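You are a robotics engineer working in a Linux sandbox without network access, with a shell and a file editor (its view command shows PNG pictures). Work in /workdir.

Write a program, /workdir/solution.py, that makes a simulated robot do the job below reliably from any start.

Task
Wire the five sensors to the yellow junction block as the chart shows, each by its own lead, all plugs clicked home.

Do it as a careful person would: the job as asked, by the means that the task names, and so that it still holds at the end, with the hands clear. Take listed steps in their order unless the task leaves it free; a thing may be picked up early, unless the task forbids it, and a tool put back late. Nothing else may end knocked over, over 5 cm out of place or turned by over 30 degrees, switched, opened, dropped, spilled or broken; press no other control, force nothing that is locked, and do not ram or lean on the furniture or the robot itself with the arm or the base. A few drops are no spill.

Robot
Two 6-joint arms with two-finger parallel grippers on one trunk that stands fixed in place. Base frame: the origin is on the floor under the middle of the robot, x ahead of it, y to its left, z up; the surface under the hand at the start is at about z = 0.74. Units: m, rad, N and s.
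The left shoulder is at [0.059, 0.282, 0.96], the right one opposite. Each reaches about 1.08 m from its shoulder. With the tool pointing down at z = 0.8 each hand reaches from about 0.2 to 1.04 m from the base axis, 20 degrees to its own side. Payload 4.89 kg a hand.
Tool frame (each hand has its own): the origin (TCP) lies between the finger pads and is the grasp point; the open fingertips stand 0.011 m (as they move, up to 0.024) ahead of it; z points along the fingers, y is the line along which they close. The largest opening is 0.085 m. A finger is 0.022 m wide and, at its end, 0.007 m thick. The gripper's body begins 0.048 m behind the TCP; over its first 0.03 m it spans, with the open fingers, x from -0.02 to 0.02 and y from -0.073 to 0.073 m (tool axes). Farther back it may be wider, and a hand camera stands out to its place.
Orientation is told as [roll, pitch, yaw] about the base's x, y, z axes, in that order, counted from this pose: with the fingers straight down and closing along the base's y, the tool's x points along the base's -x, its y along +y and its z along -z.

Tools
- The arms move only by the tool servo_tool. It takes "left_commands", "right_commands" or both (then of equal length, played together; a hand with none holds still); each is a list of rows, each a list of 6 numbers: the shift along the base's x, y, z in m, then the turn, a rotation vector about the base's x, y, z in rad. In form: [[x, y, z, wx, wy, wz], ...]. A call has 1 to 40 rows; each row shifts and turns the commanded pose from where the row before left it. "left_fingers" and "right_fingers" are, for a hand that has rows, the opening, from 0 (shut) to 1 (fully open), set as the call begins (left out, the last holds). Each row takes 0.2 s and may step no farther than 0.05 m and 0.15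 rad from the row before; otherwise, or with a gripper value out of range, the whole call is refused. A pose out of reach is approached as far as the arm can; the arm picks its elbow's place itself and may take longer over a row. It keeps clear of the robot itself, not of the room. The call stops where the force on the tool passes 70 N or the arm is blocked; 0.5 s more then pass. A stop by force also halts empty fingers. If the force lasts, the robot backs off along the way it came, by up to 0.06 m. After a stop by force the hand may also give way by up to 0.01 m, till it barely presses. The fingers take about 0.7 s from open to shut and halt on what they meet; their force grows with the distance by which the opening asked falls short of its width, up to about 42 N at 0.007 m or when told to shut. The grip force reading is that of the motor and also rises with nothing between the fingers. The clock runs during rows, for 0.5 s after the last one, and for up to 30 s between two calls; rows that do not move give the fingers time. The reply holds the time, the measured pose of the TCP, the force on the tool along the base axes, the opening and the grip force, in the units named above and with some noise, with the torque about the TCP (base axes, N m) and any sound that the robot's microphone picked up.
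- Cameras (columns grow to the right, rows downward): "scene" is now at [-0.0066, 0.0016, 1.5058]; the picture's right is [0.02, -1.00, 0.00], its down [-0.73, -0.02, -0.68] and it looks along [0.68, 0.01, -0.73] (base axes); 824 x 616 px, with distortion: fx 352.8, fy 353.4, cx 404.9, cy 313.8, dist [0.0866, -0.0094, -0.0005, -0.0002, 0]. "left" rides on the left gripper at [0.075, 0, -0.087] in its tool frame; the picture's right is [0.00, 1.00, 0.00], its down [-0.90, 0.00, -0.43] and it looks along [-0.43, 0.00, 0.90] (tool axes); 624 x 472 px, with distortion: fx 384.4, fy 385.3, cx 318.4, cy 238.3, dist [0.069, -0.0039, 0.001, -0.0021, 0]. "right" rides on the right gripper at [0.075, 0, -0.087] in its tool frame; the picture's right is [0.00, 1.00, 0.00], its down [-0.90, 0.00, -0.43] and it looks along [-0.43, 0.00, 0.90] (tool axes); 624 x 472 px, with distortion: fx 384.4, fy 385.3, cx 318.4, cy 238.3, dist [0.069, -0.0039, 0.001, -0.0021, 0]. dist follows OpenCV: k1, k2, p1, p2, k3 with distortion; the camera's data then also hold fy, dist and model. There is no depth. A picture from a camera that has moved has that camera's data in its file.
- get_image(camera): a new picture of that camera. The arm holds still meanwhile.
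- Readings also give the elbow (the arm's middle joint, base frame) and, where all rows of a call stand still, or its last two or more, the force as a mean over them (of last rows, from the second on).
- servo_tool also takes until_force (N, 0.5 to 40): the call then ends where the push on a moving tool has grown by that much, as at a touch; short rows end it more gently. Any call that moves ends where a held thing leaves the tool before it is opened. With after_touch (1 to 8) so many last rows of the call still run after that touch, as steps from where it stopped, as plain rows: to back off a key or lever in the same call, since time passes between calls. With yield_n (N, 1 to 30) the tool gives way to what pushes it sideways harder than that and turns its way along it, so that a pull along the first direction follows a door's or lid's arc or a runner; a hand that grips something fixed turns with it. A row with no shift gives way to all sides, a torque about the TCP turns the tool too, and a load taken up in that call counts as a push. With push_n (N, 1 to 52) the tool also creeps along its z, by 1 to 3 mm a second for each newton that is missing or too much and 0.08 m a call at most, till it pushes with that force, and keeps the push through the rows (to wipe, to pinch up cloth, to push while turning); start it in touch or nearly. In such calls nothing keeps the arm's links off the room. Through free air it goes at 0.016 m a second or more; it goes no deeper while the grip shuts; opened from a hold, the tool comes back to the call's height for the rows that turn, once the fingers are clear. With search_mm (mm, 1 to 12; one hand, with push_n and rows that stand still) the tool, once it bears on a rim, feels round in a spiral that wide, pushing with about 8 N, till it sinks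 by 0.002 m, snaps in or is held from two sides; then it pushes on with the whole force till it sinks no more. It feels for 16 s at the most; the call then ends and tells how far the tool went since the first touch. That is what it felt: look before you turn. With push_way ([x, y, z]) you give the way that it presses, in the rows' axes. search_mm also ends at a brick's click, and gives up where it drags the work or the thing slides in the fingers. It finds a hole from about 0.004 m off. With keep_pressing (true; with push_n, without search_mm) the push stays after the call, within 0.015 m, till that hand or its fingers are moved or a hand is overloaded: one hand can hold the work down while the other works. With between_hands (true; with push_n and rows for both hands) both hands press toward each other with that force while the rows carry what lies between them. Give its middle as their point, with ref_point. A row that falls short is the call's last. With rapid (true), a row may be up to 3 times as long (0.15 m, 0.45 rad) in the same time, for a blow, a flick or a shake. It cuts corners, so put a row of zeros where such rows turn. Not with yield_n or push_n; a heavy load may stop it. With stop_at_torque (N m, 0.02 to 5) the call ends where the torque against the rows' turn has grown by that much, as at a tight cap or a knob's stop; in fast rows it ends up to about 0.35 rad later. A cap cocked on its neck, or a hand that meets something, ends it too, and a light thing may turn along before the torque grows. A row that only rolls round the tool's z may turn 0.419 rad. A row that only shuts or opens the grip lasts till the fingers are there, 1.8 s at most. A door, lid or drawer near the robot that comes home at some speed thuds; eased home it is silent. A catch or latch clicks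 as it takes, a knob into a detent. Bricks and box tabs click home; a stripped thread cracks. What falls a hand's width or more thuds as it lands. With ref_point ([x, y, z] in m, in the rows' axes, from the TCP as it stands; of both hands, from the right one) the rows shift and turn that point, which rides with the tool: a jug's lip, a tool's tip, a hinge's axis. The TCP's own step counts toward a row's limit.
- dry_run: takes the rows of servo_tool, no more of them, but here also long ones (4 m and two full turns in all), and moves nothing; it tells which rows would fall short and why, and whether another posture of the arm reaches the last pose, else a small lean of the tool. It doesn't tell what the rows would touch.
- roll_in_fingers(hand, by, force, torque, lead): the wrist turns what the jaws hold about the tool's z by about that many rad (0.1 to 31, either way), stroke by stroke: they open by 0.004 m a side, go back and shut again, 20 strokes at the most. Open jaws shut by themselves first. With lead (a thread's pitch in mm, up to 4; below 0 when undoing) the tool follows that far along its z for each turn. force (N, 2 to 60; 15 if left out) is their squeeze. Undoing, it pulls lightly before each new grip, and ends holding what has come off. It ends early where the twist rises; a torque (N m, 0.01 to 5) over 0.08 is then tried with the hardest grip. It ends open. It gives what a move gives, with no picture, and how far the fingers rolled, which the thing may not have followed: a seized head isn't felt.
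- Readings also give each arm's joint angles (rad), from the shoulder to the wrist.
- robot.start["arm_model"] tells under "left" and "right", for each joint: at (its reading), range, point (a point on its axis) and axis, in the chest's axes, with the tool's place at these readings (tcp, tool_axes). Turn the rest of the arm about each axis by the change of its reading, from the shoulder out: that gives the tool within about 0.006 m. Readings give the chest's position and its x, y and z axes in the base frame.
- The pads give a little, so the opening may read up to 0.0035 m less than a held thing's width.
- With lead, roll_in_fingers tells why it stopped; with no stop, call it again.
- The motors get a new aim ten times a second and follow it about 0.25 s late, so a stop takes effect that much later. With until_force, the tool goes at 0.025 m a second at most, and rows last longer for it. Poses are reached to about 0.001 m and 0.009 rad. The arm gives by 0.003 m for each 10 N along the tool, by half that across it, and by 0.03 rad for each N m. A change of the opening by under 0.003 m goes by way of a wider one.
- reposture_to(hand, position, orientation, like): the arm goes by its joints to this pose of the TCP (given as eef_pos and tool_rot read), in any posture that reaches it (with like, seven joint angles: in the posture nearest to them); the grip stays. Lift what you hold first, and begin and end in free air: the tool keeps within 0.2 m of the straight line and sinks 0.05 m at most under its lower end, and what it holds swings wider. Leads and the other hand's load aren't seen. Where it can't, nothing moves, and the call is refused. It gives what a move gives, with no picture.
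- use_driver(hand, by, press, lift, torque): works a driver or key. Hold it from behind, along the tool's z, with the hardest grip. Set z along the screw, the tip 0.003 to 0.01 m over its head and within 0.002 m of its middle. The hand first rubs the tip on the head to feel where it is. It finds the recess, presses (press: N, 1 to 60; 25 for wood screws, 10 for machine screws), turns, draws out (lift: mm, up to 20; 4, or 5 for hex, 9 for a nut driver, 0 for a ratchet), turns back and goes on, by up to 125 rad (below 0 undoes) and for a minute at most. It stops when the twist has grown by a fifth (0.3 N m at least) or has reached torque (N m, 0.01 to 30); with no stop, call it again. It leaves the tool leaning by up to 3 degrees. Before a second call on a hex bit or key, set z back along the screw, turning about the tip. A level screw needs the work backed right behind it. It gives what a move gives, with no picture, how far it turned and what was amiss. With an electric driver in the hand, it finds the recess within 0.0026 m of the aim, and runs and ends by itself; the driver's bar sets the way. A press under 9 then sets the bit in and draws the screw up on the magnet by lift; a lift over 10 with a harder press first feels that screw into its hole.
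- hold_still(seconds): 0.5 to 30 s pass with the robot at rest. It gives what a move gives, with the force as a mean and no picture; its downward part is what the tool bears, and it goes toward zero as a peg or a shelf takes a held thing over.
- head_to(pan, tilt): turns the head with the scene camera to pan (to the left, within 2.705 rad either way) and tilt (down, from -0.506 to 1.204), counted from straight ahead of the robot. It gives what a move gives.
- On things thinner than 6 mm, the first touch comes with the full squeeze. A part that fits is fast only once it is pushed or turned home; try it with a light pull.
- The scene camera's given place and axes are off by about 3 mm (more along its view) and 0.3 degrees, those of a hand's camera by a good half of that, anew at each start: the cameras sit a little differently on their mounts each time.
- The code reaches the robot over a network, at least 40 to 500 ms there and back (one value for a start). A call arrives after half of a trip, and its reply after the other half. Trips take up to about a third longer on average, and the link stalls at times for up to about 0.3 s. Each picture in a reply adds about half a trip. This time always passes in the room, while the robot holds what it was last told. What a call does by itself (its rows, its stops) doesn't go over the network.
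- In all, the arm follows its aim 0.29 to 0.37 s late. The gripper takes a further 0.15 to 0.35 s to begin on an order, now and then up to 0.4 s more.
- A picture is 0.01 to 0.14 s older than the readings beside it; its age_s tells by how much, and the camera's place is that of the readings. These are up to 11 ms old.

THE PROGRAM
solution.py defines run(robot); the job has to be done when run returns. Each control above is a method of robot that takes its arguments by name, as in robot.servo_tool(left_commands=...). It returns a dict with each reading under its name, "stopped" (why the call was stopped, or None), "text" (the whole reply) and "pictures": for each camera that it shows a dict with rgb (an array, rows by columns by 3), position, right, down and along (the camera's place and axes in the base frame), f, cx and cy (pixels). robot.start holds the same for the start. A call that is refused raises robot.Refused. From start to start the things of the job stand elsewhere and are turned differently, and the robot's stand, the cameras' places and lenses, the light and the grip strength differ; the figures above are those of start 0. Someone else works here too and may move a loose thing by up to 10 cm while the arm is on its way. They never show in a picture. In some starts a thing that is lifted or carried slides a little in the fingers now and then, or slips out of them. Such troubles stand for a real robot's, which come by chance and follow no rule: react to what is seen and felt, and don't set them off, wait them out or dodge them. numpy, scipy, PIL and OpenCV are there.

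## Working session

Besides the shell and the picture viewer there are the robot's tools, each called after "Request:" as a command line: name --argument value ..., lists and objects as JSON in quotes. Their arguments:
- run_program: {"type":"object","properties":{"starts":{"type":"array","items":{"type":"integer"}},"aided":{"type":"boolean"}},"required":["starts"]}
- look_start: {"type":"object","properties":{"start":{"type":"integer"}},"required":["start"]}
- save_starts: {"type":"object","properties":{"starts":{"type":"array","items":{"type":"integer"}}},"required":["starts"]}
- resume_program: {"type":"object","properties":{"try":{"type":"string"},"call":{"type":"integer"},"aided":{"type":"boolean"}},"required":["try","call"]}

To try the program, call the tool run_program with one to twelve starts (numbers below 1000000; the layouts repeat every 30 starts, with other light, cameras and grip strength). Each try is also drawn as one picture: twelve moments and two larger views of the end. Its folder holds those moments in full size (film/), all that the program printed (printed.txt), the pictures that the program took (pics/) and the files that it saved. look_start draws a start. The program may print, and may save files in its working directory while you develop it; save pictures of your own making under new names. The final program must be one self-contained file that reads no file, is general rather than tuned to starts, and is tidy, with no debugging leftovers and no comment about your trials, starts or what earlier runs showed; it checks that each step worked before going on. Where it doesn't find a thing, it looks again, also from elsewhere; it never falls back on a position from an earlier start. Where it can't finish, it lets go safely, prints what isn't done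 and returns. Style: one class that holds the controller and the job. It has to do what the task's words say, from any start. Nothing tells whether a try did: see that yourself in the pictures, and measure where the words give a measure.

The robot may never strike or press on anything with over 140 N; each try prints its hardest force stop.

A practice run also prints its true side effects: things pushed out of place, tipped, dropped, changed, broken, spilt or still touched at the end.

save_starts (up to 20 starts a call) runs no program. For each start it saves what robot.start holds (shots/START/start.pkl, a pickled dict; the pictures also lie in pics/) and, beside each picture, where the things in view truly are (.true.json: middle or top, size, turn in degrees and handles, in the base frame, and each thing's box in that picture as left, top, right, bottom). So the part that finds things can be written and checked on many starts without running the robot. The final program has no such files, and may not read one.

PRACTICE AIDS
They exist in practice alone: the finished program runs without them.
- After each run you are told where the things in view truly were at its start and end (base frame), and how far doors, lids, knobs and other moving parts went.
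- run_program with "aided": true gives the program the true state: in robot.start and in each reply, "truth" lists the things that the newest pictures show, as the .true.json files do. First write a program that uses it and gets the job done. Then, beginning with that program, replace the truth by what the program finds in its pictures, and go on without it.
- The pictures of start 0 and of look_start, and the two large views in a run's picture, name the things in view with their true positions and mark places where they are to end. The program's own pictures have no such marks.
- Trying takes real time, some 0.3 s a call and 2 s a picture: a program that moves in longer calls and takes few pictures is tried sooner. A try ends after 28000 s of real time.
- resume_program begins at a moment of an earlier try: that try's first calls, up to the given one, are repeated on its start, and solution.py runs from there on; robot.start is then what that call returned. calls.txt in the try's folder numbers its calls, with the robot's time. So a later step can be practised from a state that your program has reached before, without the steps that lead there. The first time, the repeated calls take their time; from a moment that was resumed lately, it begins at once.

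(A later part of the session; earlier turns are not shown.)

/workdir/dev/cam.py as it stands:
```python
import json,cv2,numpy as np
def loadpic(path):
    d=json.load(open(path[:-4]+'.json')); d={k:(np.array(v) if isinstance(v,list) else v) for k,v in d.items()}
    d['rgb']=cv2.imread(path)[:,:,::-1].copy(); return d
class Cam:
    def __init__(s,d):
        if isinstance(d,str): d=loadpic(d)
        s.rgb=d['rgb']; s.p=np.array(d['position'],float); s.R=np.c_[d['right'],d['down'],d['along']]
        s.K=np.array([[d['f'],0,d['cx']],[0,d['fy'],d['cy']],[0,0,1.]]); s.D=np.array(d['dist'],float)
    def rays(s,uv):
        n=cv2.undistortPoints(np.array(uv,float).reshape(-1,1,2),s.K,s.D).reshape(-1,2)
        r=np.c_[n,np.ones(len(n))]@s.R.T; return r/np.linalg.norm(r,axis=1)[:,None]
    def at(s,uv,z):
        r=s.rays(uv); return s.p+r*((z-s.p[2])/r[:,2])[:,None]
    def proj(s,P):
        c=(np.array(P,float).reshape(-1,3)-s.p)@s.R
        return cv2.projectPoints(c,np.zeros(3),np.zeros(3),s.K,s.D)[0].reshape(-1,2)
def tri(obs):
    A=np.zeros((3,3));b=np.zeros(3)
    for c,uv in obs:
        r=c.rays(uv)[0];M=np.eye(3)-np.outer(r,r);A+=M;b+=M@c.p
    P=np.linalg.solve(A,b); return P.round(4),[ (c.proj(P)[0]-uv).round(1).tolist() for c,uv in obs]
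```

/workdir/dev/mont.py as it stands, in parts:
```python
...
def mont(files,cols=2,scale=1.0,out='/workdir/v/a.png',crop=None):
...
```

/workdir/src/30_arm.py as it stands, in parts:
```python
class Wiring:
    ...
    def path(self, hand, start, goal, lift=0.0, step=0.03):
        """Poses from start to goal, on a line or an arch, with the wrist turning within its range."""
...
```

```bash
cd /workdir; cat src/10_pictures.py src/20_plugs.py; cat dev/hooks.py dev/extra.py dev/sum.sh dev/over.py dev/mont.py
```

```text
def project(view, points):
    """The pixels at which a view shows points of the base frame."""
    local = (np.asarray(points, float) - view.place) @ view.axes
    depth = np.maximum(local[..., 2], 1e-3)
    x, y = np.clip(local[..., 0] / depth, -2, 2), np.clip(local[..., 1] / depth, -2, 2)
    k1, k2, p1, p2, k3 = view.dist
    r2 = np.minimum(x * x + y * y, 3.0)
    gain = 1 + r2 * (k1 + r2 * (k2 + r2 * k3))
    u = x * gain + 2 * p1 * x * y + p2 * (r2 + 2 * x * x)
    v = y * gain + p1 * (r2 + 2 * y * y) + 2 * p2 * x * y
    return np.stack([u, v], -1) * view.lens[[0, 1], [0, 1]] + view.lens[:2, 2]


def rays(view, pixels):
    pixels = np.asarray(pixels, float)
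    flat = cv2.undistortPoints(pixels.reshape(-1, 1, 2), view.lens, view.dist).reshape(-1, 2)
    return unit(np.c_[flat, np.ones(len(flat))] @ view.axes.T).reshape(pixels.shape[:-1] + (3,))


def at_height(view, pixels, z):
    way = rays(view, pixels)
    return view.place + way * ((z - view.place[2]) / np.minimum(way[..., 2], -1e-3))[..., None]


def meeting_point(sightings):
    """The point nearest to the rays of (view, pixel) pairs."""
    across = [np.eye(3) - np.outer(way, way) for way in (rays(view, pixel) for view, pixel in sightings)]
    return np.linalg.solve(sum(across), sum(a @ view.place for a, (view, _) in zip(across, sightings)))


def sample(view, layer, points):
    """What a layer of a view shows at points of the base frame; zero outside the picture."""
    pixels = project(view, points).astype(np.float32)
    flat = np.zeros((-(-pixels[..., 0].size // 1024) * 1024, 2), np.float32)
    flat[:pixels[..., 0].size] = pixels.reshape(-1, 2)
    values = cv2.remap(layer, flat.reshape(-1, 1024, 2), None, cv2.INTER_LINEAR)
    return values.reshape((len(flat),) + layer.shape[2:])[:pixels[..., 0].size].reshape(pixels.shape[:-1] + layer.shape[2:])


def sheet(centre, down, right, half_down, half_right, step):
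    """A regular array of points on a plane, to draw a view on."""
    rows, columns = (np.arange(-round(half / step), round(half / step) + 1) * step for half in (half_down, half_right))
    return centre + rows[:, None, None] * down + columns[None, :, None] * right


def balanced(rgb, white=None):
    """The picture scaled so that its grey surfaces are (1, 1, 1), and that scale."""
    image = cv2.GaussianBlur(rgb.astype(np.float32), (0, 0), 0.6)
    if white is None:
        some = image[::3, ::3].reshape(-1, 3)
        top = some.max(1)
        plain = top - some.min(1) < 0.27 * top
        white = np.median(some[plain & (top > 0.55 * np.percentile(top[plain], 90))], 0)
    return image / white, white


def colour_layer(view, colour):
    """For each pixel, from 0 to 1, how surely it has this colour."""
    if colour not in view.layers:
        hue, saturation, value = cv2.split(cv2.cvtColor(view.image, cv2.COLOR_RGB2HSV))
        if colour == "black":
            share = np.clip((0.62 - value) / 0.24, 0, 1) * np.clip((0.16 - saturation * value) / 0.06, 0, 1)
        else:
            width = 14 if colour in ("red", "orange", "yellow") else 36
            near = np.clip((width - np.abs((hue - HUES[colour] + 180) % 360 - 180)) / (0.4 * width), 0, 1)
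            share = near * np.clip((saturation - 0.2) / 0.32, 0, 1) * np.clip((saturation * value - 0.05) / 0.06, 0, 1)
        view.layers[colour] = (share * view.clear).astype(np.float32)
    return view.layers[colour]


def blobs(mask, least):
    """The pixels (column, row) of each connected patch of a mask, largest first."""
    count, labels, stats, _ = cv2.connectedComponentsWithStats(mask.astype(np.uint8))
    order = sorted((k for k in range(1, count) if stats[k, 4] >= least), key=lambda k: -stats[k, 4])
    return [np.argwhere(labels == k)[:, ::-1].astype(float) for k in order]


def long_axis(points):
    middle = points.mean(0)
    return middle, np.linalg.eigh(np.cov((points - middle).T))[1][:, -1]




def plug_cover(view, ways, seam, way, swell=0.0):
    """For rays of a view, how much of each meets a plug's coloured part, its metal, and what lies behind it.

    The outline is drawn wider by swell pixels, since blur moves the edge of a colour.
    """
    side = np.cross(way, ways)
    sine = np.maximum(np.linalg.norm(side, axis=-1), 0.05)
    cosine, offset = dot(ways, way), view.place - seam
    across = np.abs(dot(side, offset)) / sine
    along = (dot(offset, way) - cosine * dot(ways, offset)) / sine ** 2
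    pixel = np.linalg.norm(offset) / view.lens[0, 0]

    def edge(margin):
        return 0.5 + 0.5 * np.tanh((margin + swell * pixel) / max(1.2 * pixel, 0.0006))

    def chord(radius):
        return np.sqrt(np.maximum(radius ** 2 - across ** 2, 1e-10)) / sine

    def cylinder(radius, first, last):
        spread = chord(radius) * np.abs(cosine)
        return edge(radius - across) * edge((along + spread - first) * sine) * edge((last - along + spread) * sine)

    thick = cylinder(PLUG_RADIUS, BODY_END, SHOULDER)
    body = thick * edge((chord(PLUG_RADIUS) * cosine - along) * sine)
    sleeve = np.maximum(cylinder(SLEEVE_RADIUS, BODY_END - 0.005, 0), cylinder(0.75 * SLEEVE_RADIUS, SLEEVE_END, 0))
    coloured = body + (1 - thick) * sleeve
    metal = thick - body + (1 - thick) * cylinder(NOSE_RADIUS, 0, TIP)
    return coloured, metal, (1 - coloured) * edge(SLEEVE_END - along)


def plug_pixels(view, seam, way, margin):
    """The pixels on and near a plug that nothing of the robot hides, and their share of all."""
    ends = project(view, [seam + SLEEVE_END * way, seam + TIP * way]).round().astype(int)
    scale = view.lens[0, 0] / dot(seam - view.place, view.axes[:, 2])
    width = int(np.clip(2 * (PLUG_RADIUS + margin) * scale, 1, 200))
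    mask = cv2.line(np.zeros(view.clear.shape, np.uint8), tuple(ends[0].tolist()), tuple(ends[1].tolist()), 1, width)
    rows, columns = np.nonzero(mask * view.clear)
    return rows, columns, len(rows) / (width * np.linalg.norm(ends[1] - ends[0]) + np.pi * width ** 2 / 4)


def plug_misfit(view, colour, seam, way):
    """A function that compares a view with a plug near this pose; None if the view does not show that place."""
    rows, columns, share = plug_pixels(view, seam, way, 0.005)
    if len(rows) < 100 or share < 0.8:
        return None
    ways, shown = rays(view, np.c_[columns, rows]), colour_layer(view, colour)[rows, columns]
    coloured = plug_cover(view, ways, seam, way)[0]
    if colour == "black" and np.percentile(view.image[rows, columns].max(-1)[coloured < 0.5], 70) < 0.6:
        return None

    def misfit(seam, way, swell):
        cover, metal, behind = plug_cover(view, ways, seam, way, swell)
        if colour == "black":
            cover, behind = cover + 0.15 * metal, behind + 0.5 * metal
        return (cover - shown) * (1 - 0.9 * np.minimum(behind, 1)) / np.sqrt(max(coloured.sum(), 1))

    return misfit


def fit_plug(views, plug):
    """Refine a plug's pose: on its level from one view, freely from several. Its doubt is the share that does not fit."""
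    misfits = [plug_misfit(view, plug.colour, plug.seam, plug.way) for view in views]
    if None in misfits:
        return None
    frame = axes_from(plug.way, UP if len(views) == 1 else views[0].axes[:, 0])

    def pose(values):
        swell, sideways, onward, turn, rise, tip = np.r_[values, 0, 0][:6]
        way = unit(frame @ [40 * tip, 40 * turn, 1])
        return middle_of(plug) + frame @ [rise, sideways, onward] - BODY_END / 2 * way, way, 2000 * swell - 0.6

    def errors(values):
        return np.concatenate([misfit(*pose(values)) for misfit in misfits] + [150 * values[:1]])

    values = least_squares(errors, np.zeros(4 if len(views) == 1 else 6), x_scale=1e-3, loss="soft_l1", f_scale=0.03, max_nfev=15).x
    seam, way, swell = pose(values)
    return Record(colour=plug.colour, seam=seam, way=way, swell=swell, doubt=max(np.sum(misfit(seam, way, swell) ** 2) for misfit in misfits))


def plug_score(view, colour, middles, ways):
    """How well a view fits plugs that have the middles of their bodies at these points."""
    marks = [(s, t, 1 / 9) for s in (-0.0085, 0, 0.0085) for t in (-0.0045, 0, 0.0045)]
    marks += [(-0.0185, 0, 0.25), (-0.0265, 0, 0.2), (0.0165, 0, -0.2), (0.0205, 0, -0.1), (0.04, 0, -0.1)]
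    marks += [(s, k * t, -0.09) for s, t in ((-0.0075, 0.011), (0.0075, 0.011), (-0.0225, 0.0085), (0.028, 0.0085)) for k in (-1, 1)]
    along, across, weights = np.array(marks).T
    sides = unit(np.cross(ways, middles - view.place))
    points = middles[..., None, :] + along[:, None] * ways[..., None, :] + across[:, None] * sides[..., None, :]
    return sample(view, colour_layer(view, colour), points) @ weights


def lying_plugs(view, colour, near, reach, free):
    """The plugs of a colour that lie flat within reach of a point, the surest first."""
    points = sheet(near, level(0), level(np.pi / 2), reach, reach, 0.001)
    drawn = sample(view, colour_layer(view, colour), points)
    drawn[(points - view.place) @ view.axes[:, 2] < 0.05] = 0
    thick, wide = (cv2.blur(drawn, (size, size))[::2, ::2] for size in (11, 35))
    spots = points[::2, ::2][(thick > 0.62) & (wide < 0.72)]
    spots = spots[free(spots)][:4000]
    if not len(spots):
        return []
    ways = level(np.radians(np.arange(0, 360, 6)))
    scores = plug_score(view, colour, spots[:, None], ways)
    plugs = []
    for _ in range(8):
        spot, turn = np.unravel_index(np.argmax(scores), scores.shape)
        if scores[spot, turn] < 0.6:
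            break
        scores[np.linalg.norm(spots - spots[spot], axis=1) < 0.014] = 0
        plugs += [fit_plug([view], Record(colour=colour, seam=spots[spot] - BODY_END / 2 * way, way=way)) for way in (ways[turn], -ways[turn])]
    return distinct(plug for plug in plugs if plug and plug.doubt < 0.16 and -1.5 < plug.swell < 2 and free(middle_of(plug)))


def hanging_plug(views, colour, near):
    """The plug of a colour that hangs near a point, straight or aslant; or None."""
    steps = np.arange(-0.08, 0.081, 0.003)
    middles = near + np.stack(grid(steps, steps, steps), -1)
    for view in views:
        scale = view.lens[0, 0] / np.linalg.norm(near - view.place)
        thick, wide = (cv2.blur(colour_layer(view, colour), (int(size * scale),) * 2) for size in (0.011, 0.035))
        middles = middles[sample(view, ((thick > 0.7) & (wide < 0.72)).astype(np.float32), middles) > 0.5]
        if not len(middles):
            return None
    middles = middles[::len(middles) // 1500 + 1]
    tilt, toward = grid(np.arange(0.05, 1.4, 0.2), np.arange(0, 6.2, 0.3))
    ways = np.sin(tilt)[:, None] * level(toward) - np.cos(tilt)[:, None] * UP
    scores = np.mean([plug_score(view, colour, middles[:, None], ways) for view in views], 0)
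    spot, turn = np.unravel_index(np.argmax(scores), scores.shape)
    plug = Record(colour=colour, seam=middles[spot] - BODY_END / 2 * ways[turn], way=ways[turn])
    for _ in range(2):
        plug = plug and fit_plug(views, plug)
    return plug


def middle_of(plug):
    return plug.seam + BODY_END / 2 * plug.way


def distinct(plugs):
    """The plugs by their doubt, each only once."""
    kept = []
    for plug in sorted(plugs, key=lambda plug: plug.doubt):
        if all(np.linalg.norm(middle_of(plug) - middle_of(other)) > 0.013 for other in kept):
            kept.append(plug)
    return kept


def lead_points(view, colour, z):
    """Where the thin things of a colour lie, if they lie at this height."""
    mask = (colour_layer(view, colour) > 0.35).astype(np.uint8)
    size = int(0.024 * view.lens[0, 0] / (view.place[2] - z)) | 1
    broad = cv2.morphologyEx(np.maximum(mask, view.clear < 0.5), cv2.MORPH_OPEN, np.ones((size, size), np.uint8))
    pieces = blobs(mask * (1 - cv2.dilate(broad, np.ones((7, 7), np.uint8))), 25)
    return at_height(view, np.concatenate(pieces), z) if pieces else np.zeros((0, 3))


def lies_free(view, plugs):
    """Whether a view shows nothing lying across the cable between two plugs."""
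    mask = (colour_layer(view, plugs[0].colour) > 0.35) | (view.clear < 0.5)
    mask[[0, -1]] = mask[:, [0, -1]] = True
    labels = cv2.connectedComponents(mask.astype(np.uint8))[1].astype(np.float32)
    ends = sample(view, labels, np.array([middle_of(plug) for plug in plugs]))
    return len(plugs) == 2 and abs(ends[0] - ends[1]) < 0.01


# ---- dev hooks
import pickle, traceback, time as _time
np.set_printoptions(suppress=True, linewidth=250, precision=4)
_W = [None]; _T = [None]; _calls = [0]; _held = []
def log(*a):
    t = _W[0].reading.get("time", 0) if _W[0] else 0
    with open("log.txt", "a") as f: print("%6.1f c%d" % (t, _calls[0]), *[_short(x) for x in a], file=f)
def _short(x):
    if isinstance(x, Record): return "{" + " ".join(k + "=" + str(_short(v)) for k, v in vars(x).items() if k not in ("view", "act", "axes")) + "}"
    if isinstance(x, (float, np.floating)): return round(float(x), 4)
    if isinstance(x, list): return [_short(y) for y in x]
    return x
def _truth(w, colour):
    T = _T[0] or []
    if isinstance(T, dict): T = T.get("things", [])
    return [t for t in T if t["name"] == colour + " plug"]
def note_held(w, hand, view, tag):
    h = w.held[hand]
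    _held.append(dict(view=_slim(view), held=Record(**vars(h)), hand=hand, tag=tag, pose=w.pose(hand), truth=_truth(w, h.colour), call=_calls[0], width=w.reading[hand + "_width"]))
    pickle.dump(_held, open("held.pkl", "wb"))
    P, R = w.pose(hand); c = P + R @ (h.seam - 0.006 * h.way)
    for t in sorted(_truth(w, h.colour), key=lambda t: np.linalg.norm(t["centre"] - c))[:1]:
        log("  held", tag, ((t["centre"] - c) @ R * 1000).round(1), "tilt", np.degrees(np.arccos(abs((R @ h.way)[2]))).round(1), t["tilt"], "width", w.reading[hand + "_width"])
_hang = []
def note_hanging(w, views, seam, plug):
    if len(views) < 3: return
    colour = next(iter(w.held.values())).colour
    T = sorted(_truth(w, colour), key=lambda t: np.linalg.norm(t["centre"] - seam))[:1]
    _hang.append(dict(views=[_slim(v) for v in views], seam=seam, plug=plug, truth=T, colour=colour))
    pickle.dump(_hang, open("hang.pkl", "wb"))
    if plug and T:
        log("  hang off", ((plug.seam - seam) * 1000).round(0), "err", ((plug.seam - 0.006 * plug.way - T[0]["centre"]) * 1000).round(1), "tilt", np.degrees(np.arccos(abs(plug.way[2]))).round(1), T[0]["tilt"], "doubt", plug.doubt)
    else: log("  hang", plug, seam, [(t["centre"], t["tilt"]) for t in T])
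class _Counted:
    def __init__(s, r): s._r = r; s.start = r.start; s.Refused = r.Refused
    def __getattr__(s, n):
        f = getattr(s._r, n)
        def g(**k):
            _calls[0] += 1
            r = f(**k)
            if "truth" in r: _T[0] = r["truth"]
            extra = [l for l in r.get("text", "").splitlines() if l.startswith("heard") or "short by" in l]
            if (r.get("stopped") and "until_force" not in k and "push_n" not in k) or [e for e in extra if e != "heard: snap"]: log("   !", (r.get("stopped") or "")[:90], extra)
            return r
        return g
_snaps = {}
_next = Wiring.next_step
def _next_step(w, wiring):
    _snaps[_calls[0]] = pickle.dumps({k: x for k, x in vars(w).items() if k not in ("robot", "reading", "survey")})
    pickle.dump((wiring, _snaps), open("snaps.pkl", "wb"))
    return _next(w, wiring)
Wiring.next_step = _next_step
RESUME = None
def run(robot):
    if RESUME:
        w = Wiring.__new__(Wiring); w.robot = _Counted(robot); w.reading = robot.start; _W[0] = w
        wiring, snaps = pickle.load(open("/workdir/runs/%s/snaps.pkl" % RESUME[0], "rb"))
        vars(w).update(pickle.loads(snaps[RESUME[1]])); w.survey = lambda: wiring; _calls[0] = RESUME[1]
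        w.reading = robot.hold_still(seconds=0.5); _calls[0] += 1
    else:
        w = Wiring(_Counted(robot)); _W[0] = w
    try:
        w.do_job()
    except Exception:
        log(traceback.format_exc()); print(traceback.format_exc()[-300:])
    pickle.dump({k: x for k, x in vars(w).items() if k not in ("robot", "reading", "survey")}, open("state.pkl", "wb"))
    print("plugged", len(w.plugged), "t", w.reading.get("time"))
def _slim(view):
    v = Record(**{k: x for k, x in vars(view).items() if k not in ("image", "layers")}); v.clear = v.clear.astype(bool); return v
_lying = []
def note_lying(w, views, near, plug):
    T = sorted(_truth(w, near.colour), key=lambda t: np.linalg.norm(t["centre"] - near.seam))[:1]
    near = Record(**{k: x for k, x in vars(near).items() if k != "view"})
    _lying.append(dict(views=[_slim(v) for v in views], near=near, plug=plug, truth=T, table=w.table))
    pickle.dump(_lying, open("lying.pkl", "wb"))
    if plug and T:
        log("  fit", plug.colour, "err", ((plug.seam - 0.006 * plug.way - T[0]["centre"]) * 1000).round(1), "tilt", np.degrees(np.arccos(abs(plug.way[2]))).round(1), T[0]["tilt"], "doubt", plug.doubt)
    else: log("  fit", plug)
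class _Done(Exception): pass
def _shoot(w, hand):
    o = other_hand(hand); log("SNAG", hand, w.force(hand), w.reading[hand + "_wrist_torque"], w.pose(hand)[0] - w.centre)
    w.picture(hand)
    if o in w.held:
        del w.held[o]; w.set_fingers(o, 0.06)
    P, R = w.pose(hand); tgt = P + R @ [0.03, 0, -0.06]
    for b in (-0.3, 0.5, 1.3):
        f = w.viewpoint(o, tgt, 0.3, along=unit(-level(np.pi - side_of(o) * (np.pi / 2 - b)) - 0.35 * UP), downward=None, raised=0.0, within=0.6)
        try:
            w.travel(o, *f[1:]); w.picture(o)
        except Exception as e: log(repr(e))
    raise _Done()
_let_go = Wiring.let_go
def let_go(w, hand):
    _let_go(w, hand)
    if w.reading["stopped"]: _shoot(w, hand)
    if len(w.plugged) > 2 and len(w.plugged) % 2:
        poses = w.safe_path(hand, w.aim[hand], w.parking_pose(hand))
        if not w.follow(hand, poses[:len(poses) // 2 + 3], until_force=3): _shoot(w, hand)
Wiring.let_go = let_go
#!/bin/bash
# summary of the notable events in runs
for d in /workdir/runs/$1_start*; do echo "== $(basename $d) $(grep FETCH $d/log.txt | grep -oE 'colour=[a-z]+' | cut -c8-10 | tr '\n' ' ') $(cat $d/printed.txt 2>/dev/null | tail -1)"; grep -E "TROUBLE|  !|tight|Error|back [^N]|push False|missing" $d/log.txt | sed -E 's/ +/ /g' | cut -c1-${2:-130} | head -${3:-12}; done
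import pickle,sys
from mont import mont
import cv2
ims=[]
for a in sys.argv[3:]:
    run,call=a.split(':')
    H=pickle.load(open(f'/workdir/runs/{run}/held.pkl','rb'))
    for h in H:
        if h['tag']!='grip' and (call=='all' or h['call']==int(call)):
            im=h['view'].rgb[...,::-1].copy(); cv2.putText(im,f"{run} c{h['call']} {h['hand']} {h['held'].colour}",(4,18),0,0.7,(0,255,255),2); ims.append(im)
mont(ims,int(sys.argv[1]),float(sys.argv[2]))
import sys,cv2,numpy as np,glob,os
def mont(files,cols=2,scale=1.0,out='/workdir/v/a.png',crop=None):
    ims=[]
    for f in files:
        im=cv2.imread(f) if isinstance(f,str) else f
        if crop: im=im[crop[1]:crop[3],crop[0]:crop[2]]
        im=cv2.resize(im,None,fx=scale,fy=scale,interpolation=cv2.INTER_AREA if scale<1 else cv2.INTER_CUBIC)
        if isinstance(f,str): cv2.putText(im,os.path.basename(f)[:-4],(4,14),0,0.5,(0,255,255),1)
        ims.append(im)
    h=max(i.shape[0] for i in ims); w=max(i.shape[1] for i in ims)
    rows=-(-len(ims)//cols)
    M=np.zeros((h*rows,w*cols,3),np.uint8)
    for k,i in enumerate(ims): M[k//cols*h:k//cols*h+i.shape[0],k%cols*w:k%cols*w+i.shape[1]]=i
    cv2.imwrite(out,M)
if __name__=='__main__':
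    mont(sys.argv[3:],int(sys.argv[1]),float(sys.argv[2]))
```

```bash
cd /workdir; rm dev/extra.py; ls runs | tail -20; ls runs/026_start1 runs/026_start1/pics | head -30; ls runs/026_start9/pics | tail -8; ls runs/026_start1/pics | tail -4; tail -30 runs/026_start9/log.txt
```

```text
022_start2
022_start3
022_start4
022_start6
022_start7
022_start8
022_start9
023_start0
023_start1
023_start11
023_start5
023_start7
023_start9
024_start1
025_start9
026_start1
026_start31
026_start37
026_start39
026_start9
runs/026_start1:
calls.txt
film
film.png
hang.pkl
held.pkl
log.txt
lying.pkl
pics
printed.txt
snaps.pkl
solution.py
state.pkl

runs/026_start1/pics:
000_left.json
000_left.png
000_right.json
000_right.png
000_scene.json
000_scene.png
003_scene.json
003_scene.png
005_left.json
005_left.png
008_left.json
008_left.png
011_left.json
011_left.png
015_right.json
150_left.json
150_left.png
153_right.json
153_right.png
156_right.json
156_right.png
158_right.json
158_right.png
428_left.json
428_left.png
437_left.json
437_left.png
 295.0 c114   touch 0.0057 [ 1.4 -0.6 -0.9]
 299.8 c115   push True 0.0114 [ 0.7 -0.6  1.7] [ 0.0002 -0.0004]
 310.6 c119   back None [-0.5 -1.2 -0.7]
 312.8 c120 SNAG left [-0.3 -2.4 -1. ] [-0.11, 0.04, 0.02] [0.0598 0.083  0.2122]
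 312.8 c122    !  ['heard: thud']
 325.9 c128 Traceback (most recent call last):
  File "solution.py", line 1469, in run
    w.do_job()
    ~~~~~~~~^^
  File "solution.py", line 1390, in do_job
    self.next_step(wiring)
    ~~~~~~~~~~~~~~^^^^^^^^
  File "solution.py", line 1457, in _next_step
    return _next(w, wiring)
  File "solution.py", line 1362, in next_step
    self.connect_first(wiring[begun[0]])
    ~~~~~~~~~~~~~~~~~~^^^^^^^^^^^^^^^^^^
  File "solution.py", line 1338, in connect_first
    self.plug_in(hand, keys[hand], bearings[hand])
    ~~~~~~~~~~~~^^^^^^^^^^^^^^^^^^^^^^^^^^^^^^^^^^
  File "solution.py", line 1297, in plug_in
    self.let_go(hand)
    ~~~~~~~~~~~^^^^^^
  File "solution.py", line 1504, in let_go
    if not w.follow(hand, poses[:len(poses) // 2 + 3], until_force=3): _shoot(w, hand)
                                                                       ~~~~~~^^^^^^^^^
  File "solution.py", line 1497, in _shoot
    raise _Done()
<run_path>._Done
```

```bash
cd /workdir; ls runs/026_start9/pics/*.png | sort -t/ -k4 | tail -8;  python dev/mont.py 3 0.8 $(ls runs/026_start9/pics/*.png | tail -4) $(ls runs/026_start1/pics/*.png | tail -1) $(ls runs/026_start37/pics/*.png | tail -1)
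```

```text
runs/026_start9/pics/124_right.png
runs/026_start9/pics/126_right.png
runs/026_start9/pics/133_right.png
runs/026_start9/pics/140_left.png
runs/026_start9/pics/150_left.png
runs/026_start9/pics/153_right.png
runs/026_start9/pics/156_right.png
runs/026_start9/pics/158_right.png
```

View /workdir/v/a.png

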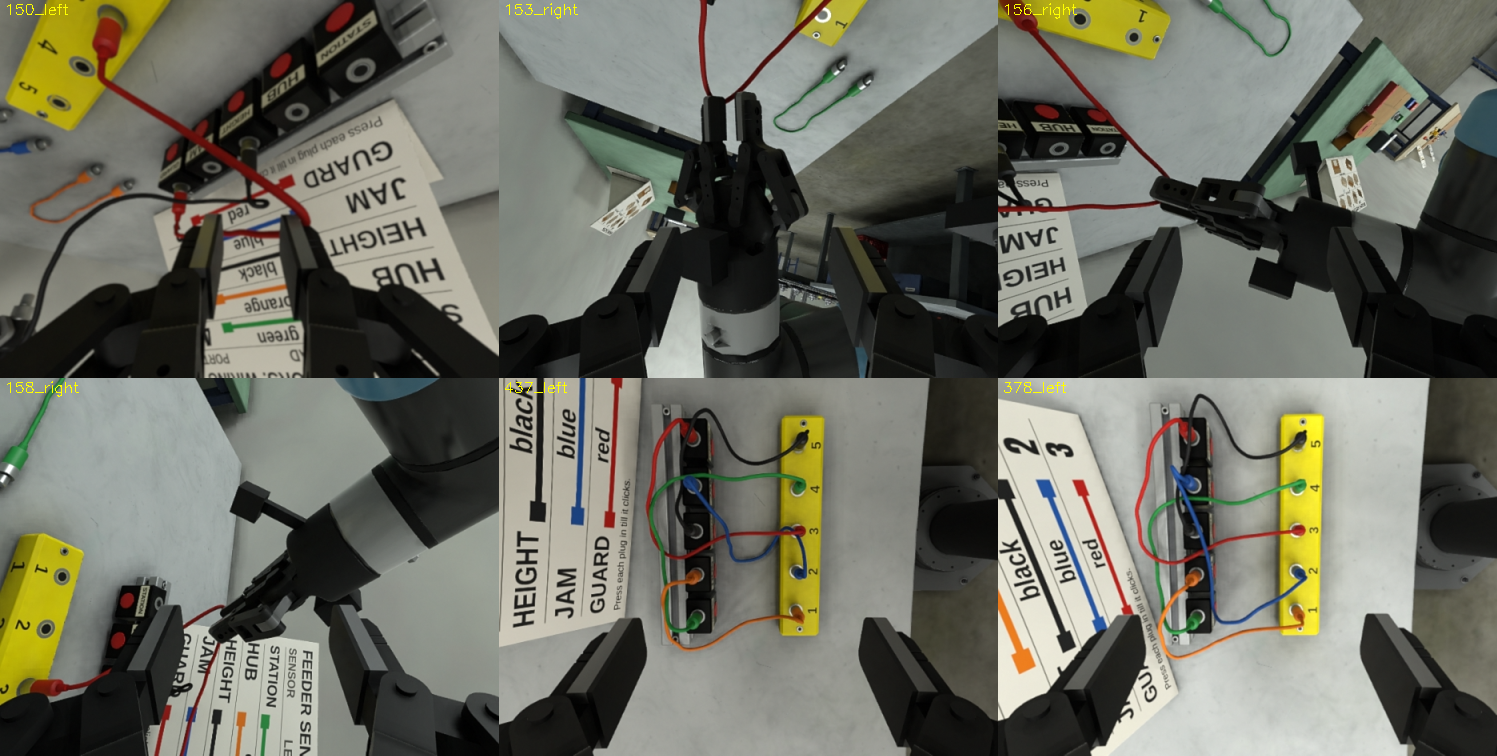

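```bash
cd /workdir; bash dev/sum.sh 023 150; grep -n -B14 -A8 "back [^N]" runs/023_start9/log.txt | cut -c1-170
```

```text
== 023_start0 bla red gre ora blu  plugged 10 t 794.0
== 023_start1 red bla gre ora blu  plugged 10 t 806.0
 303.0 c114 ! ['heard: pop']
== 023_start11 red bla gre blu ora  plugged 10 t 941.7
 679.1 c242 push False 0.0079 [ 0.6 -0.5 2.1] [0.0011 0.0007]
 686.3 c246 TROUBLE the blue plug did not click home
== 023_start5 red gre bla ora blu  plugged 10 t 859.0
== 023_start7 gre red bla ora blu  plugged 10 t 839.4
== 023_start9 gre red bla ora blu  plugged 10 t 798.4
 752.9 c293 back stopped in row 7 (right hand): the force on the tool changed by as much as was asked; the commanded pose now lies on the row's line, 
 752.9 c294 ! ['heard: pop']
121- 673.8 c262   grip right 0.0149 32.2 {colour=blue seam=[-0.0001 -0.      0.0284] way=[0.5711 0.     0.8209] sound=True failures=0}
122- 673.8 c263   held grip [-0.8  0.6  1.5] tilt 90.0 90 width 0.0149
123- 675.9 c264 STEP blue ['right'] False
124- 675.9 c264   meeting [0.0, -0.28, 0.11, 0.6, 0.3, 0.12] 0.0578 0.5609
125- 708.6 c274   hang off [ 22. -29.   2.] err [ 0.5 -0.1  0.4] tilt 2.1 2 doubt 0.0123
126- 708.6 c274   take 0.9 0.0646 0.007 0.45 35.0
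127- 719.8 c278   grip left 0.0147 31.4 {colour=blue seam=[0.0031 0.     0.0256] way=[ 0.5712 -0.      0.8208] sound=True failures=0}
128- 719.8 c279   held grip [ 0.5 -0.3  0.1] tilt 2.2 2 width 0.0147
129- 721.4 c280 STEP blue ['right', 'left'] False
130- 721.4 c280   leaning left ('port', 1) 60.0 0.0081 0.1121
131- 721.4 c280   leaning right ('sensor', 3) -22.5 0.0102 0.1439
132- 734.8 c287   held over [-0.5  0.1  1. ] tilt 0.1 1 width 0.0149
133- 740.0 c289   touch 0.0067 [ 0.5  0.5 -0.1]
134- 745.0 c290   push True 0.0126 [ 1.1 -0.3  0.7] [-0.0002  0.0003]
135: 752.9 c293   back stopped in row 7 (right hand): the force on the tool changed by as much as was asked; the commanded pose now lies on the row's line, as far along a
136- 752.9 c293 STEP blue ['left'] True
137- 752.9 c293   leaning left ('port', 1) 60.0 0.0081 0.1121
138- 752.9 c294    !  ['heard: pop']
139- 767.8 c301   held over [0.2 0.3 1.1] tilt 0.4 1 width 0.0147
140- 773.0 c303   touch 0.0065 [ 0.3 -0.5  0.1]
141- 777.1 c304   push True 0.0124 [ 0.3 -0.9  0.6] [0.0001 0.    ]
142- 786.5 c307   back None [-0.1  0.3  0.3]
```

```bash
cd /workdir; cd dev; python over.py 3 0.8 023_start9:287 023_start9:301 023_start1:all >/dev/null; cd ..; python - <<'E'
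import pickle,sys
sys.path.insert(0,'dev')
from mont import mont
import cv2
ims=[]
for run,calls in (('023_start9',(287,301)),):
    H=pickle.load(open(f'/workdir/runs/{run}/held.pkl','rb'))
    for h in H:
        if h['call'] in calls: ims.append(h['view'].rgb[...,::-1].copy())
import glob
ims.append(sorted(glob.glob('runs/023_start9/pics/*.png'))[-1])
mont(ims,3,0.85)
E
sed -n 290,296p runs/023_start9/calls.txt | cut -c1-400
```

```text
290 745.0 s servo_tool
291 746.6 s servo_tool
292 748.5 s servo_tool
293 752.9 s servo_tool
294 756.9 s servo_tool
295 759.1 s servo_tool
296 761.0 s servo_tool
```

View /workdir/v/a.png

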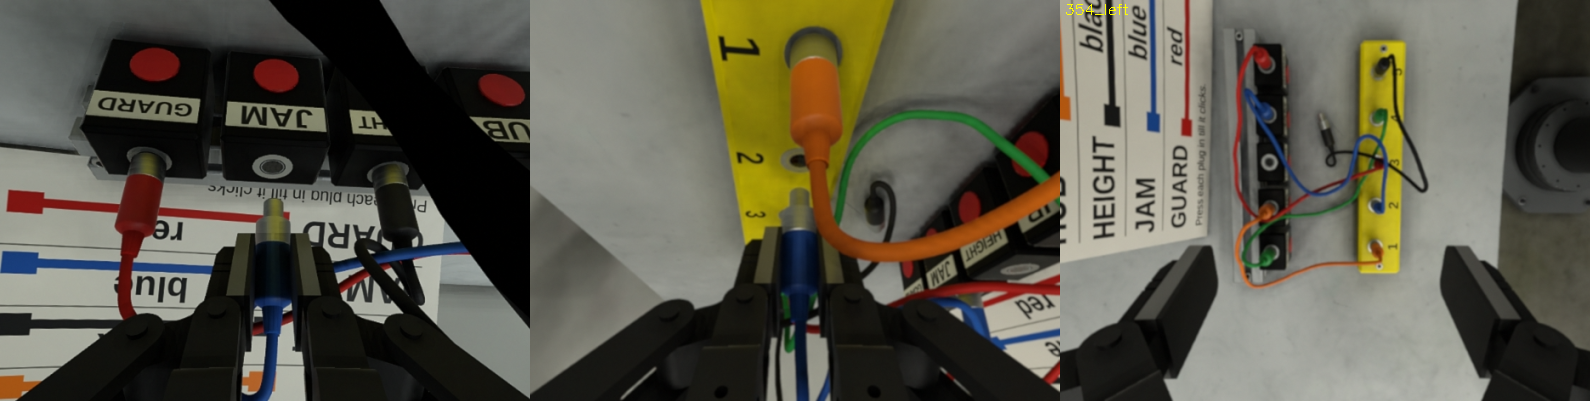

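```bash
cd /workdir; ls runs/026_start1/film; python - <<'E'
import cv2
im=cv2.imread('runs/026_start1/film.png'); print(im.shape)
E
```

```text
00_0s.png
01_50s.png
02_90s.png
03_132s.png
04_173s.png
05_254s.png
06_322s.png
07_445s.png
08_556s.png
09_774s.png
10_904s.png
11_1012s.png
(1000, 1280, 3)
```

View /workdir/runs/026_start1/film.png

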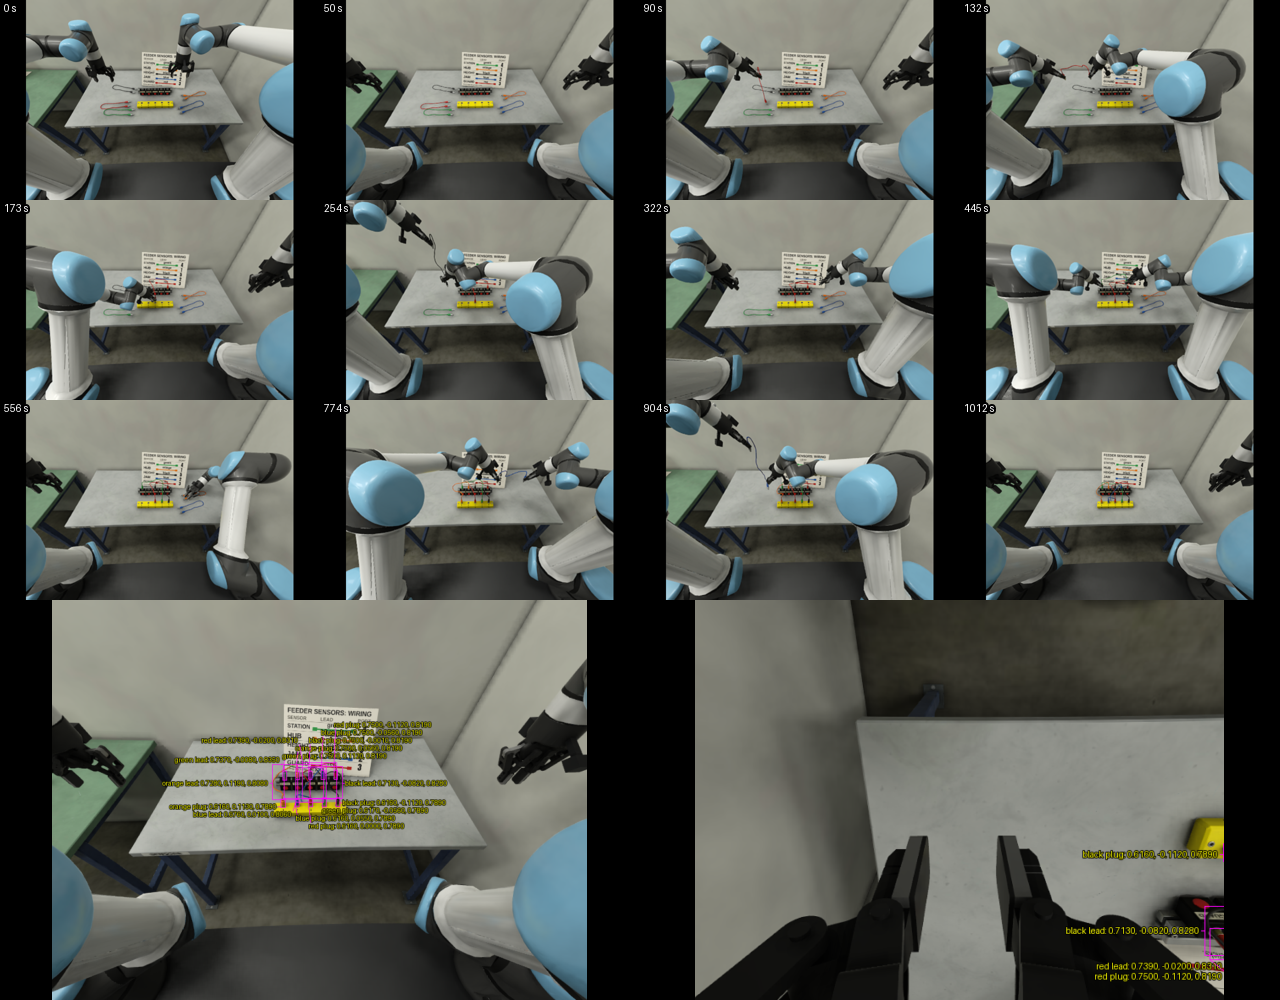

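```bash
cd /workdir; for d in runs/022_* runs/023_* runs/026_*; do echo "$(basename $d): $(grep -E ' seen |FETCH' $d/log.txt | awk '{ if ($3=="FETCH") printf "| "; else if ($5>0 || $7>50) printf "%s:%s%s/%.1f ", substr($4,1,3), $5, substr($6,1,1), $8 }' | cut -c1-230)"; done; cat dev/k1.py; cat dev/load.py
```

```text
022_start0: gre:2T/3.5 bla:2T/1.7 red:2T/3.2 | gre:2T/3.5 red:2T/3.3 | gre:2T/3.5 | ora:2T/1.2 blu:2T/3.4 | blu:2T/3.3 | 
022_start1: gre:2T/3.4 bla:2T/1.3 red:2T/1.1 | gre:2T/3.4 bla:2T/1.3 | gre:2T/3.5 | ora:2T/0.9 blu:2T/1.1 | blu:2T/1.1 | 
022_start10: gre:2F/8.4 bla:2T/1.4 blu:0[/99.0 red:2F/6.3 | gre:2F/8.4 blu:0[/99.0 red:2F/7.1 | gre:2T/3.4 blu:0[/99.0 | blu:0[/99.0 ora:2T/1.1 blu:2T/1.3 | blu:2T/1.3 | 
022_start13: gre:2T/2.9 bla:2F/12.4 red:2T/1.7 | gre:2T/2.9 bla:2T/7.1 | bla:2F/12.0 | bla:2T/1.5 | ora:2T/1.4 blu:2T/1.3 | ora:2T/1.4 | 
022_start17: gre:2T/1.2 bla:2F/12.0 red:2T/1.7 | bla:2F/12.0 red:2T/1.8 | bla:2T/7.0 | bla:2T/0.9 | ora:2T/1.2 blu:2T/2.9 | blu:2T/3.8 | 
022_start2: gre:2T/1.7 bla:2F/7.8 red:2F/8.5 | ora:0[/15.0 bla:2T/2.4 blu:0[/99.0 red:2T/1.3 | bla:2F/7.7 | ora:0[/16.8 blu:0[/99.0 | blu:0[/99.0 ora:2T/1.1 blu:2T/1.0 | ora:2T/1.1 | 
022_start3: gre:2F/8.2 bla:2T/1.2 red:2F/5.9 | gre:2F/8.2 red:2F/5.9 | gre:2T/3.1 | ora:2T/1.4 blu:2T/1.4 | ora:2T/1.4 | 
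022_start4: gre:2T/3.4 bla:2F/6.1 blu:0[/99.0 red:2F/6.1 | bla:2F/6.1 blu:0[/99.0 red:2F/6.1 | bla:2T/1.0 blu:0[/99.0 | bla:2T/1.1 blu:0[/99.0 | blu:0[/99.0 ora:2T/1.3 blu:2T/1.7 | blu:2T/1.7 | 
022_start6: gre:2T/3.5 bla:2T/1.7 blu:0[/99.0 red:2T/2.2 | gre:2T/3.5 blu:0[/99.0 red:2T/3.3 | gre:2T/3.5 blu:0[/99.0 | blu:0[/99.0 ora:2T/0.9 blu:2T/2.2 | blu:2T/4.4 | 
022_start7: gre:2T/1.8 ora:0[/99.0 bla:2F/6.3 red:2T/2.3 | ora:0[/99.0 bla:2F/6.3 red:2T/2.1 | ora:0[/99.0 bla:2T/1.3 | ora:0[/99.0 ora:2T/1.3 blu:2T/3.8 | blu:2T/3.8 | 
022_start8: gre:2F/8.9 bla:2T/1.9 blu:0[/99.0 red:2T/3.7 | gre:2F/8.9 blu:0[/99.0 red:2T/3.8 | gre:2T/3.9 blu:0[/99.0 | blu:0[/99.0 ora:2T/1.0 blu:2T/3.0 | blu:2T/1.9 | 
022_start9: gre:2T/3.2 bla:2T/0.9 red:2T/1.1 | gre:2T/3.1 red:2T/1.1 | gre:2T/3.2 | ora:2T/1.3 blu:2T/3.5 | blu:2T/3.5 | 
023_start0: gre:2T/3.5 bla:2T/1.7 red:2T/3.2 | gre:2T/3.5 red:2T/3.2 | gre:2T/3.5 | ora:2T/1.2 blu:2T/3.4 | blu:2T/3.4 | 
023_start1: gre:2T/3.4 bla:2T/1.3 red:2T/1.1 | gre:2T/2.5 bla:2T/1.3 | gre:2T/3.4 | ora:2T/0.9 blu:2T/1.1 | blu:2T/1.1 | 
023_start11: gre:2T/3.3 ora:0[/99.0 bla:2F/7.7 blu:0[/99.0 red:2T/1.1 | gre:2T/3.2 ora:0[/99.0 bla:2T/2.7 blu:0[/99.0 | gre:2T/3.2 ora:0[/99.0 blu:0[/99.0 | ora:0[/99.0 blu:0[/99.0 ora:2T/1.3 blu:2T/1.2 | ora:2T/1.3 | 
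023_start5: gre:2T/2.0 ora:0[/99.0 bla:2T/1.6 blu:0[/99.0 red:2T/1.5 | gre:2T/1.5 ora:0[/99.0 bla:2T/1.6 blu:0[/99.0 | ora:0[/99.0 bla:2T/1.5 blu:0[/99.0 | ora:0[/99.0 ora:2T/0.9 blu:2T/2.9 | blu:2T/2.9 | 
023_start7: gre:2T/2.2 ora:0[/99.0 bla:2F/6.3 red:2T/2.3 | ora:0[/99.0 bla:2F/6.3 red:2T/2.0 | ora:0[/99.0 bla:2T/1.3 | ora:0[/99.0 ora:2T/1.3 blu:2T/3.8 | blu:2T/3.8 | 
023_start9: gre:2T/3.1 bla:2F/5.9 red:2F/6.1 | bla:2F/5.9 red:2T/1.1 | bla:2T/0.8 | ora:2T/1.3 blu:2T/3.4 | blu:2T/3.5 | 
026_start1: gre:2T/3.5 bla:2T/1.3 red:2T/1.1 | gre:2T/3.4 bla:2T/1.3 | gre:2T/3.4 | ora:2T/0.9 blu:2T/1.1 | blu:2T/1.1 | 
026_start31: gre:2T/3.4 bla:2T/1.3 red:2T/1.1 | gre:2T/3.4 bla:2T/1.3 | 
026_start37: gre:2T/1.2 ora:0[/99.0 bla:2F/6.3 red:2T/1.9 | ora:0[/99.0 bla:2F/6.3 red:2T/1.9 | ora:0[/99.0 bla:2T/1.3 | ora:0[/99.0 ora:2T/1.3 blu:2T/2.0 | blu:2T/3.7 | 
026_start39: gre:2T/3.1 bla:2F/5.9 blu:0[/99.0 red:2F/6.1 | bla:2T/0.9 blu:0[/99.0 red:2F/7.8 | blu:0[/99.0 red:2T/1.1 | ora:0[/99.0 blu:0[/99.0 ora:2T/1.3 blu:2T/1.3 | ora:2T/1.2 | 
026_start9: gre:2T/3.1 bla:2F/5.9 red:2T/1.1 | gre:2T/3.2 bla:2T/0.8 | 
# kinematic walk through the job with given slants and kinks
exec(open('/workdir/dev/t5.py').read().split("if __name__")[0])
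out=[]
def log(*a):
    if 'tight' in a[0] or 'take' in a[0] or 'meeting' in a[0]: out.append(a)
def note_held(*a): pass
rng=np.random.default_rng(1)
class K(Wiring):
    def send(s,moves,**o):
        for h,rows in moves.items():
            p,a=s.aim[h]
            for r in rows:
                r=np.array(r); assert np.linalg.norm(r[:3])<=0.0501 and np.linalg.norm(r[3:])<=0.1501,(r,)
                p,a=p+r[:3],Rotation.from_rotvec(r[3:]).as_matrix()@a
            s.aim[h]=(p,a)
        return True
    def pose(s,h): return s.aim[h] if hasattr(s,"aim") else super().pose(h)
    def holding(s,h): return True
    def picture(s,c): return None
    def watch_hanging(s,hand,seam,toward):
        s.hanging=[box(seam+0.14*UP,[0.025,0.025,0.17])]; s.opening[hand]=0.06
        for pose in s.watching_poses(seam,toward): s.travel(hand,*pose)
        t=s.kink; way=np.sin(t)*level(rng.uniform(0,6.28))-np.cos(t)*UP
        return Record(colour=s.held[other_hand(hand)].colour,seam=seam+np.r_[rng.uniform(-0.035,0.035,2),0],way=way)
    def plug_in(s,hand,key,toward):
        s.carry({hand:(s.sockets[key]+(TIP+0.016)*UP,toward)}); s.shift(hand,-0.026*UP); s.plugged[key]=s.held[hand].colour; s.let_go(hand)
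Wiring=K
wiring={c:(("sensor",a),("port",b)) for c,a,b in (("green",0,3),("orange",1,0),("black",2,4),("blue",3,1),("red",4,2))}
for n in range(int(sys.argv[1]),int(sys.argv[2])):
    w,plugs=world(n); w.reading=dict(w.reading)
    for c in rng.permutation(list(plugs)):
        plans=w.grasp_plans(plugs[c],np.zeros((0,3)))
        if sys.argv[3]=='steep': plans=[p for p in plans if p.slant>rng.choice([0.8,1.0,1.2,1.4])] or plans
        if not plans: print(n,c,'NONE'); continue
        p=min(plans,key=lambda p:p.cost); out.clear(); steps=0
        try:
            w.make_way_for(p.hand); w.opening[p.hand]=p.opening; place,axes=w.grasp_pose(p.plug,p.slant); w.travel(p.hand,place-0.06*axes[:,2],axes); w.aim[p.hand]=(place,axes)
            w.grip(p.hand,p.plug,sound=sys.argv[3]!='steep'); w.shift(p.hand,0.08*UP); w.kink=0.05
            while w.held:
                out.append(('step',steps)); w.next_step(wiring); steps+=1; w.kink=rng.uniform(0.4,0.9)
                assert steps<9
        except Exception as e:
            out.append(('EXC',repr(e),[f.name+str(f.lineno) for f in __import__('traceback').extract_tb(e.__traceback__)][2:],w.room(p.hand,*w.aim[p.hand]),[o[1] for o in out if 'meeting' in o[0]][-1:])); w.held={}; w.hanging=[]; w.aim={h:w.parking_pose(h) for h in HANDS}
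            for k in wiring[c]: w.plugged[k]=c
        bad=[o for o in out if 'tight' in o[0] or 'EXC' in o[0] or ('take' in o[0] and (o[2]<0.015 or o[3]<0.003))]
        if bad: print(n,c,p.hand,round(np.degrees(p.slant)),[[round(float(x),3) if isinstance(x,(float,np.floating)) else str(x).strip() for x in o] for o in out if o in bad or o[0]=='step'])
import glob,pickle,json,sys,time,numpy as np
def log(*a): print(*a)
src=''.join(open(f).read() for f in sorted(glob.glob('/workdir/src/*.py')))
exec(compile(src,'sol','exec'),globals())
class Fake:
    def __init__(s,n): s.start=pickle.load(open(f'/workdir/shots/{n}/start.pkl','rb'))
from mont import mont
from cam import loadpic
np.set_printoptions(suppress=True,linewidth=200)
def show(v,P): return (np.clip(sample(v,v.image,P),0,1.3)*190).astype(np.uint8)[...,::-1].copy()
def survey(n):
    V,c,a,_=pickle.load(open(f'/workdir/runs/009_start{n}/views.pkl','rb'))
    w=Wiring(Fake(n)); w.sockets,w.mount,w.table,w.centre,w.axes,w.solids=pickle.load(open(f'/workdir/runs/009_start{n}/w.pkl','rb'))
    for v in V[1:]: w.place_view(v,w.mount[v.camera]); v.layers={}
    return w,V
```

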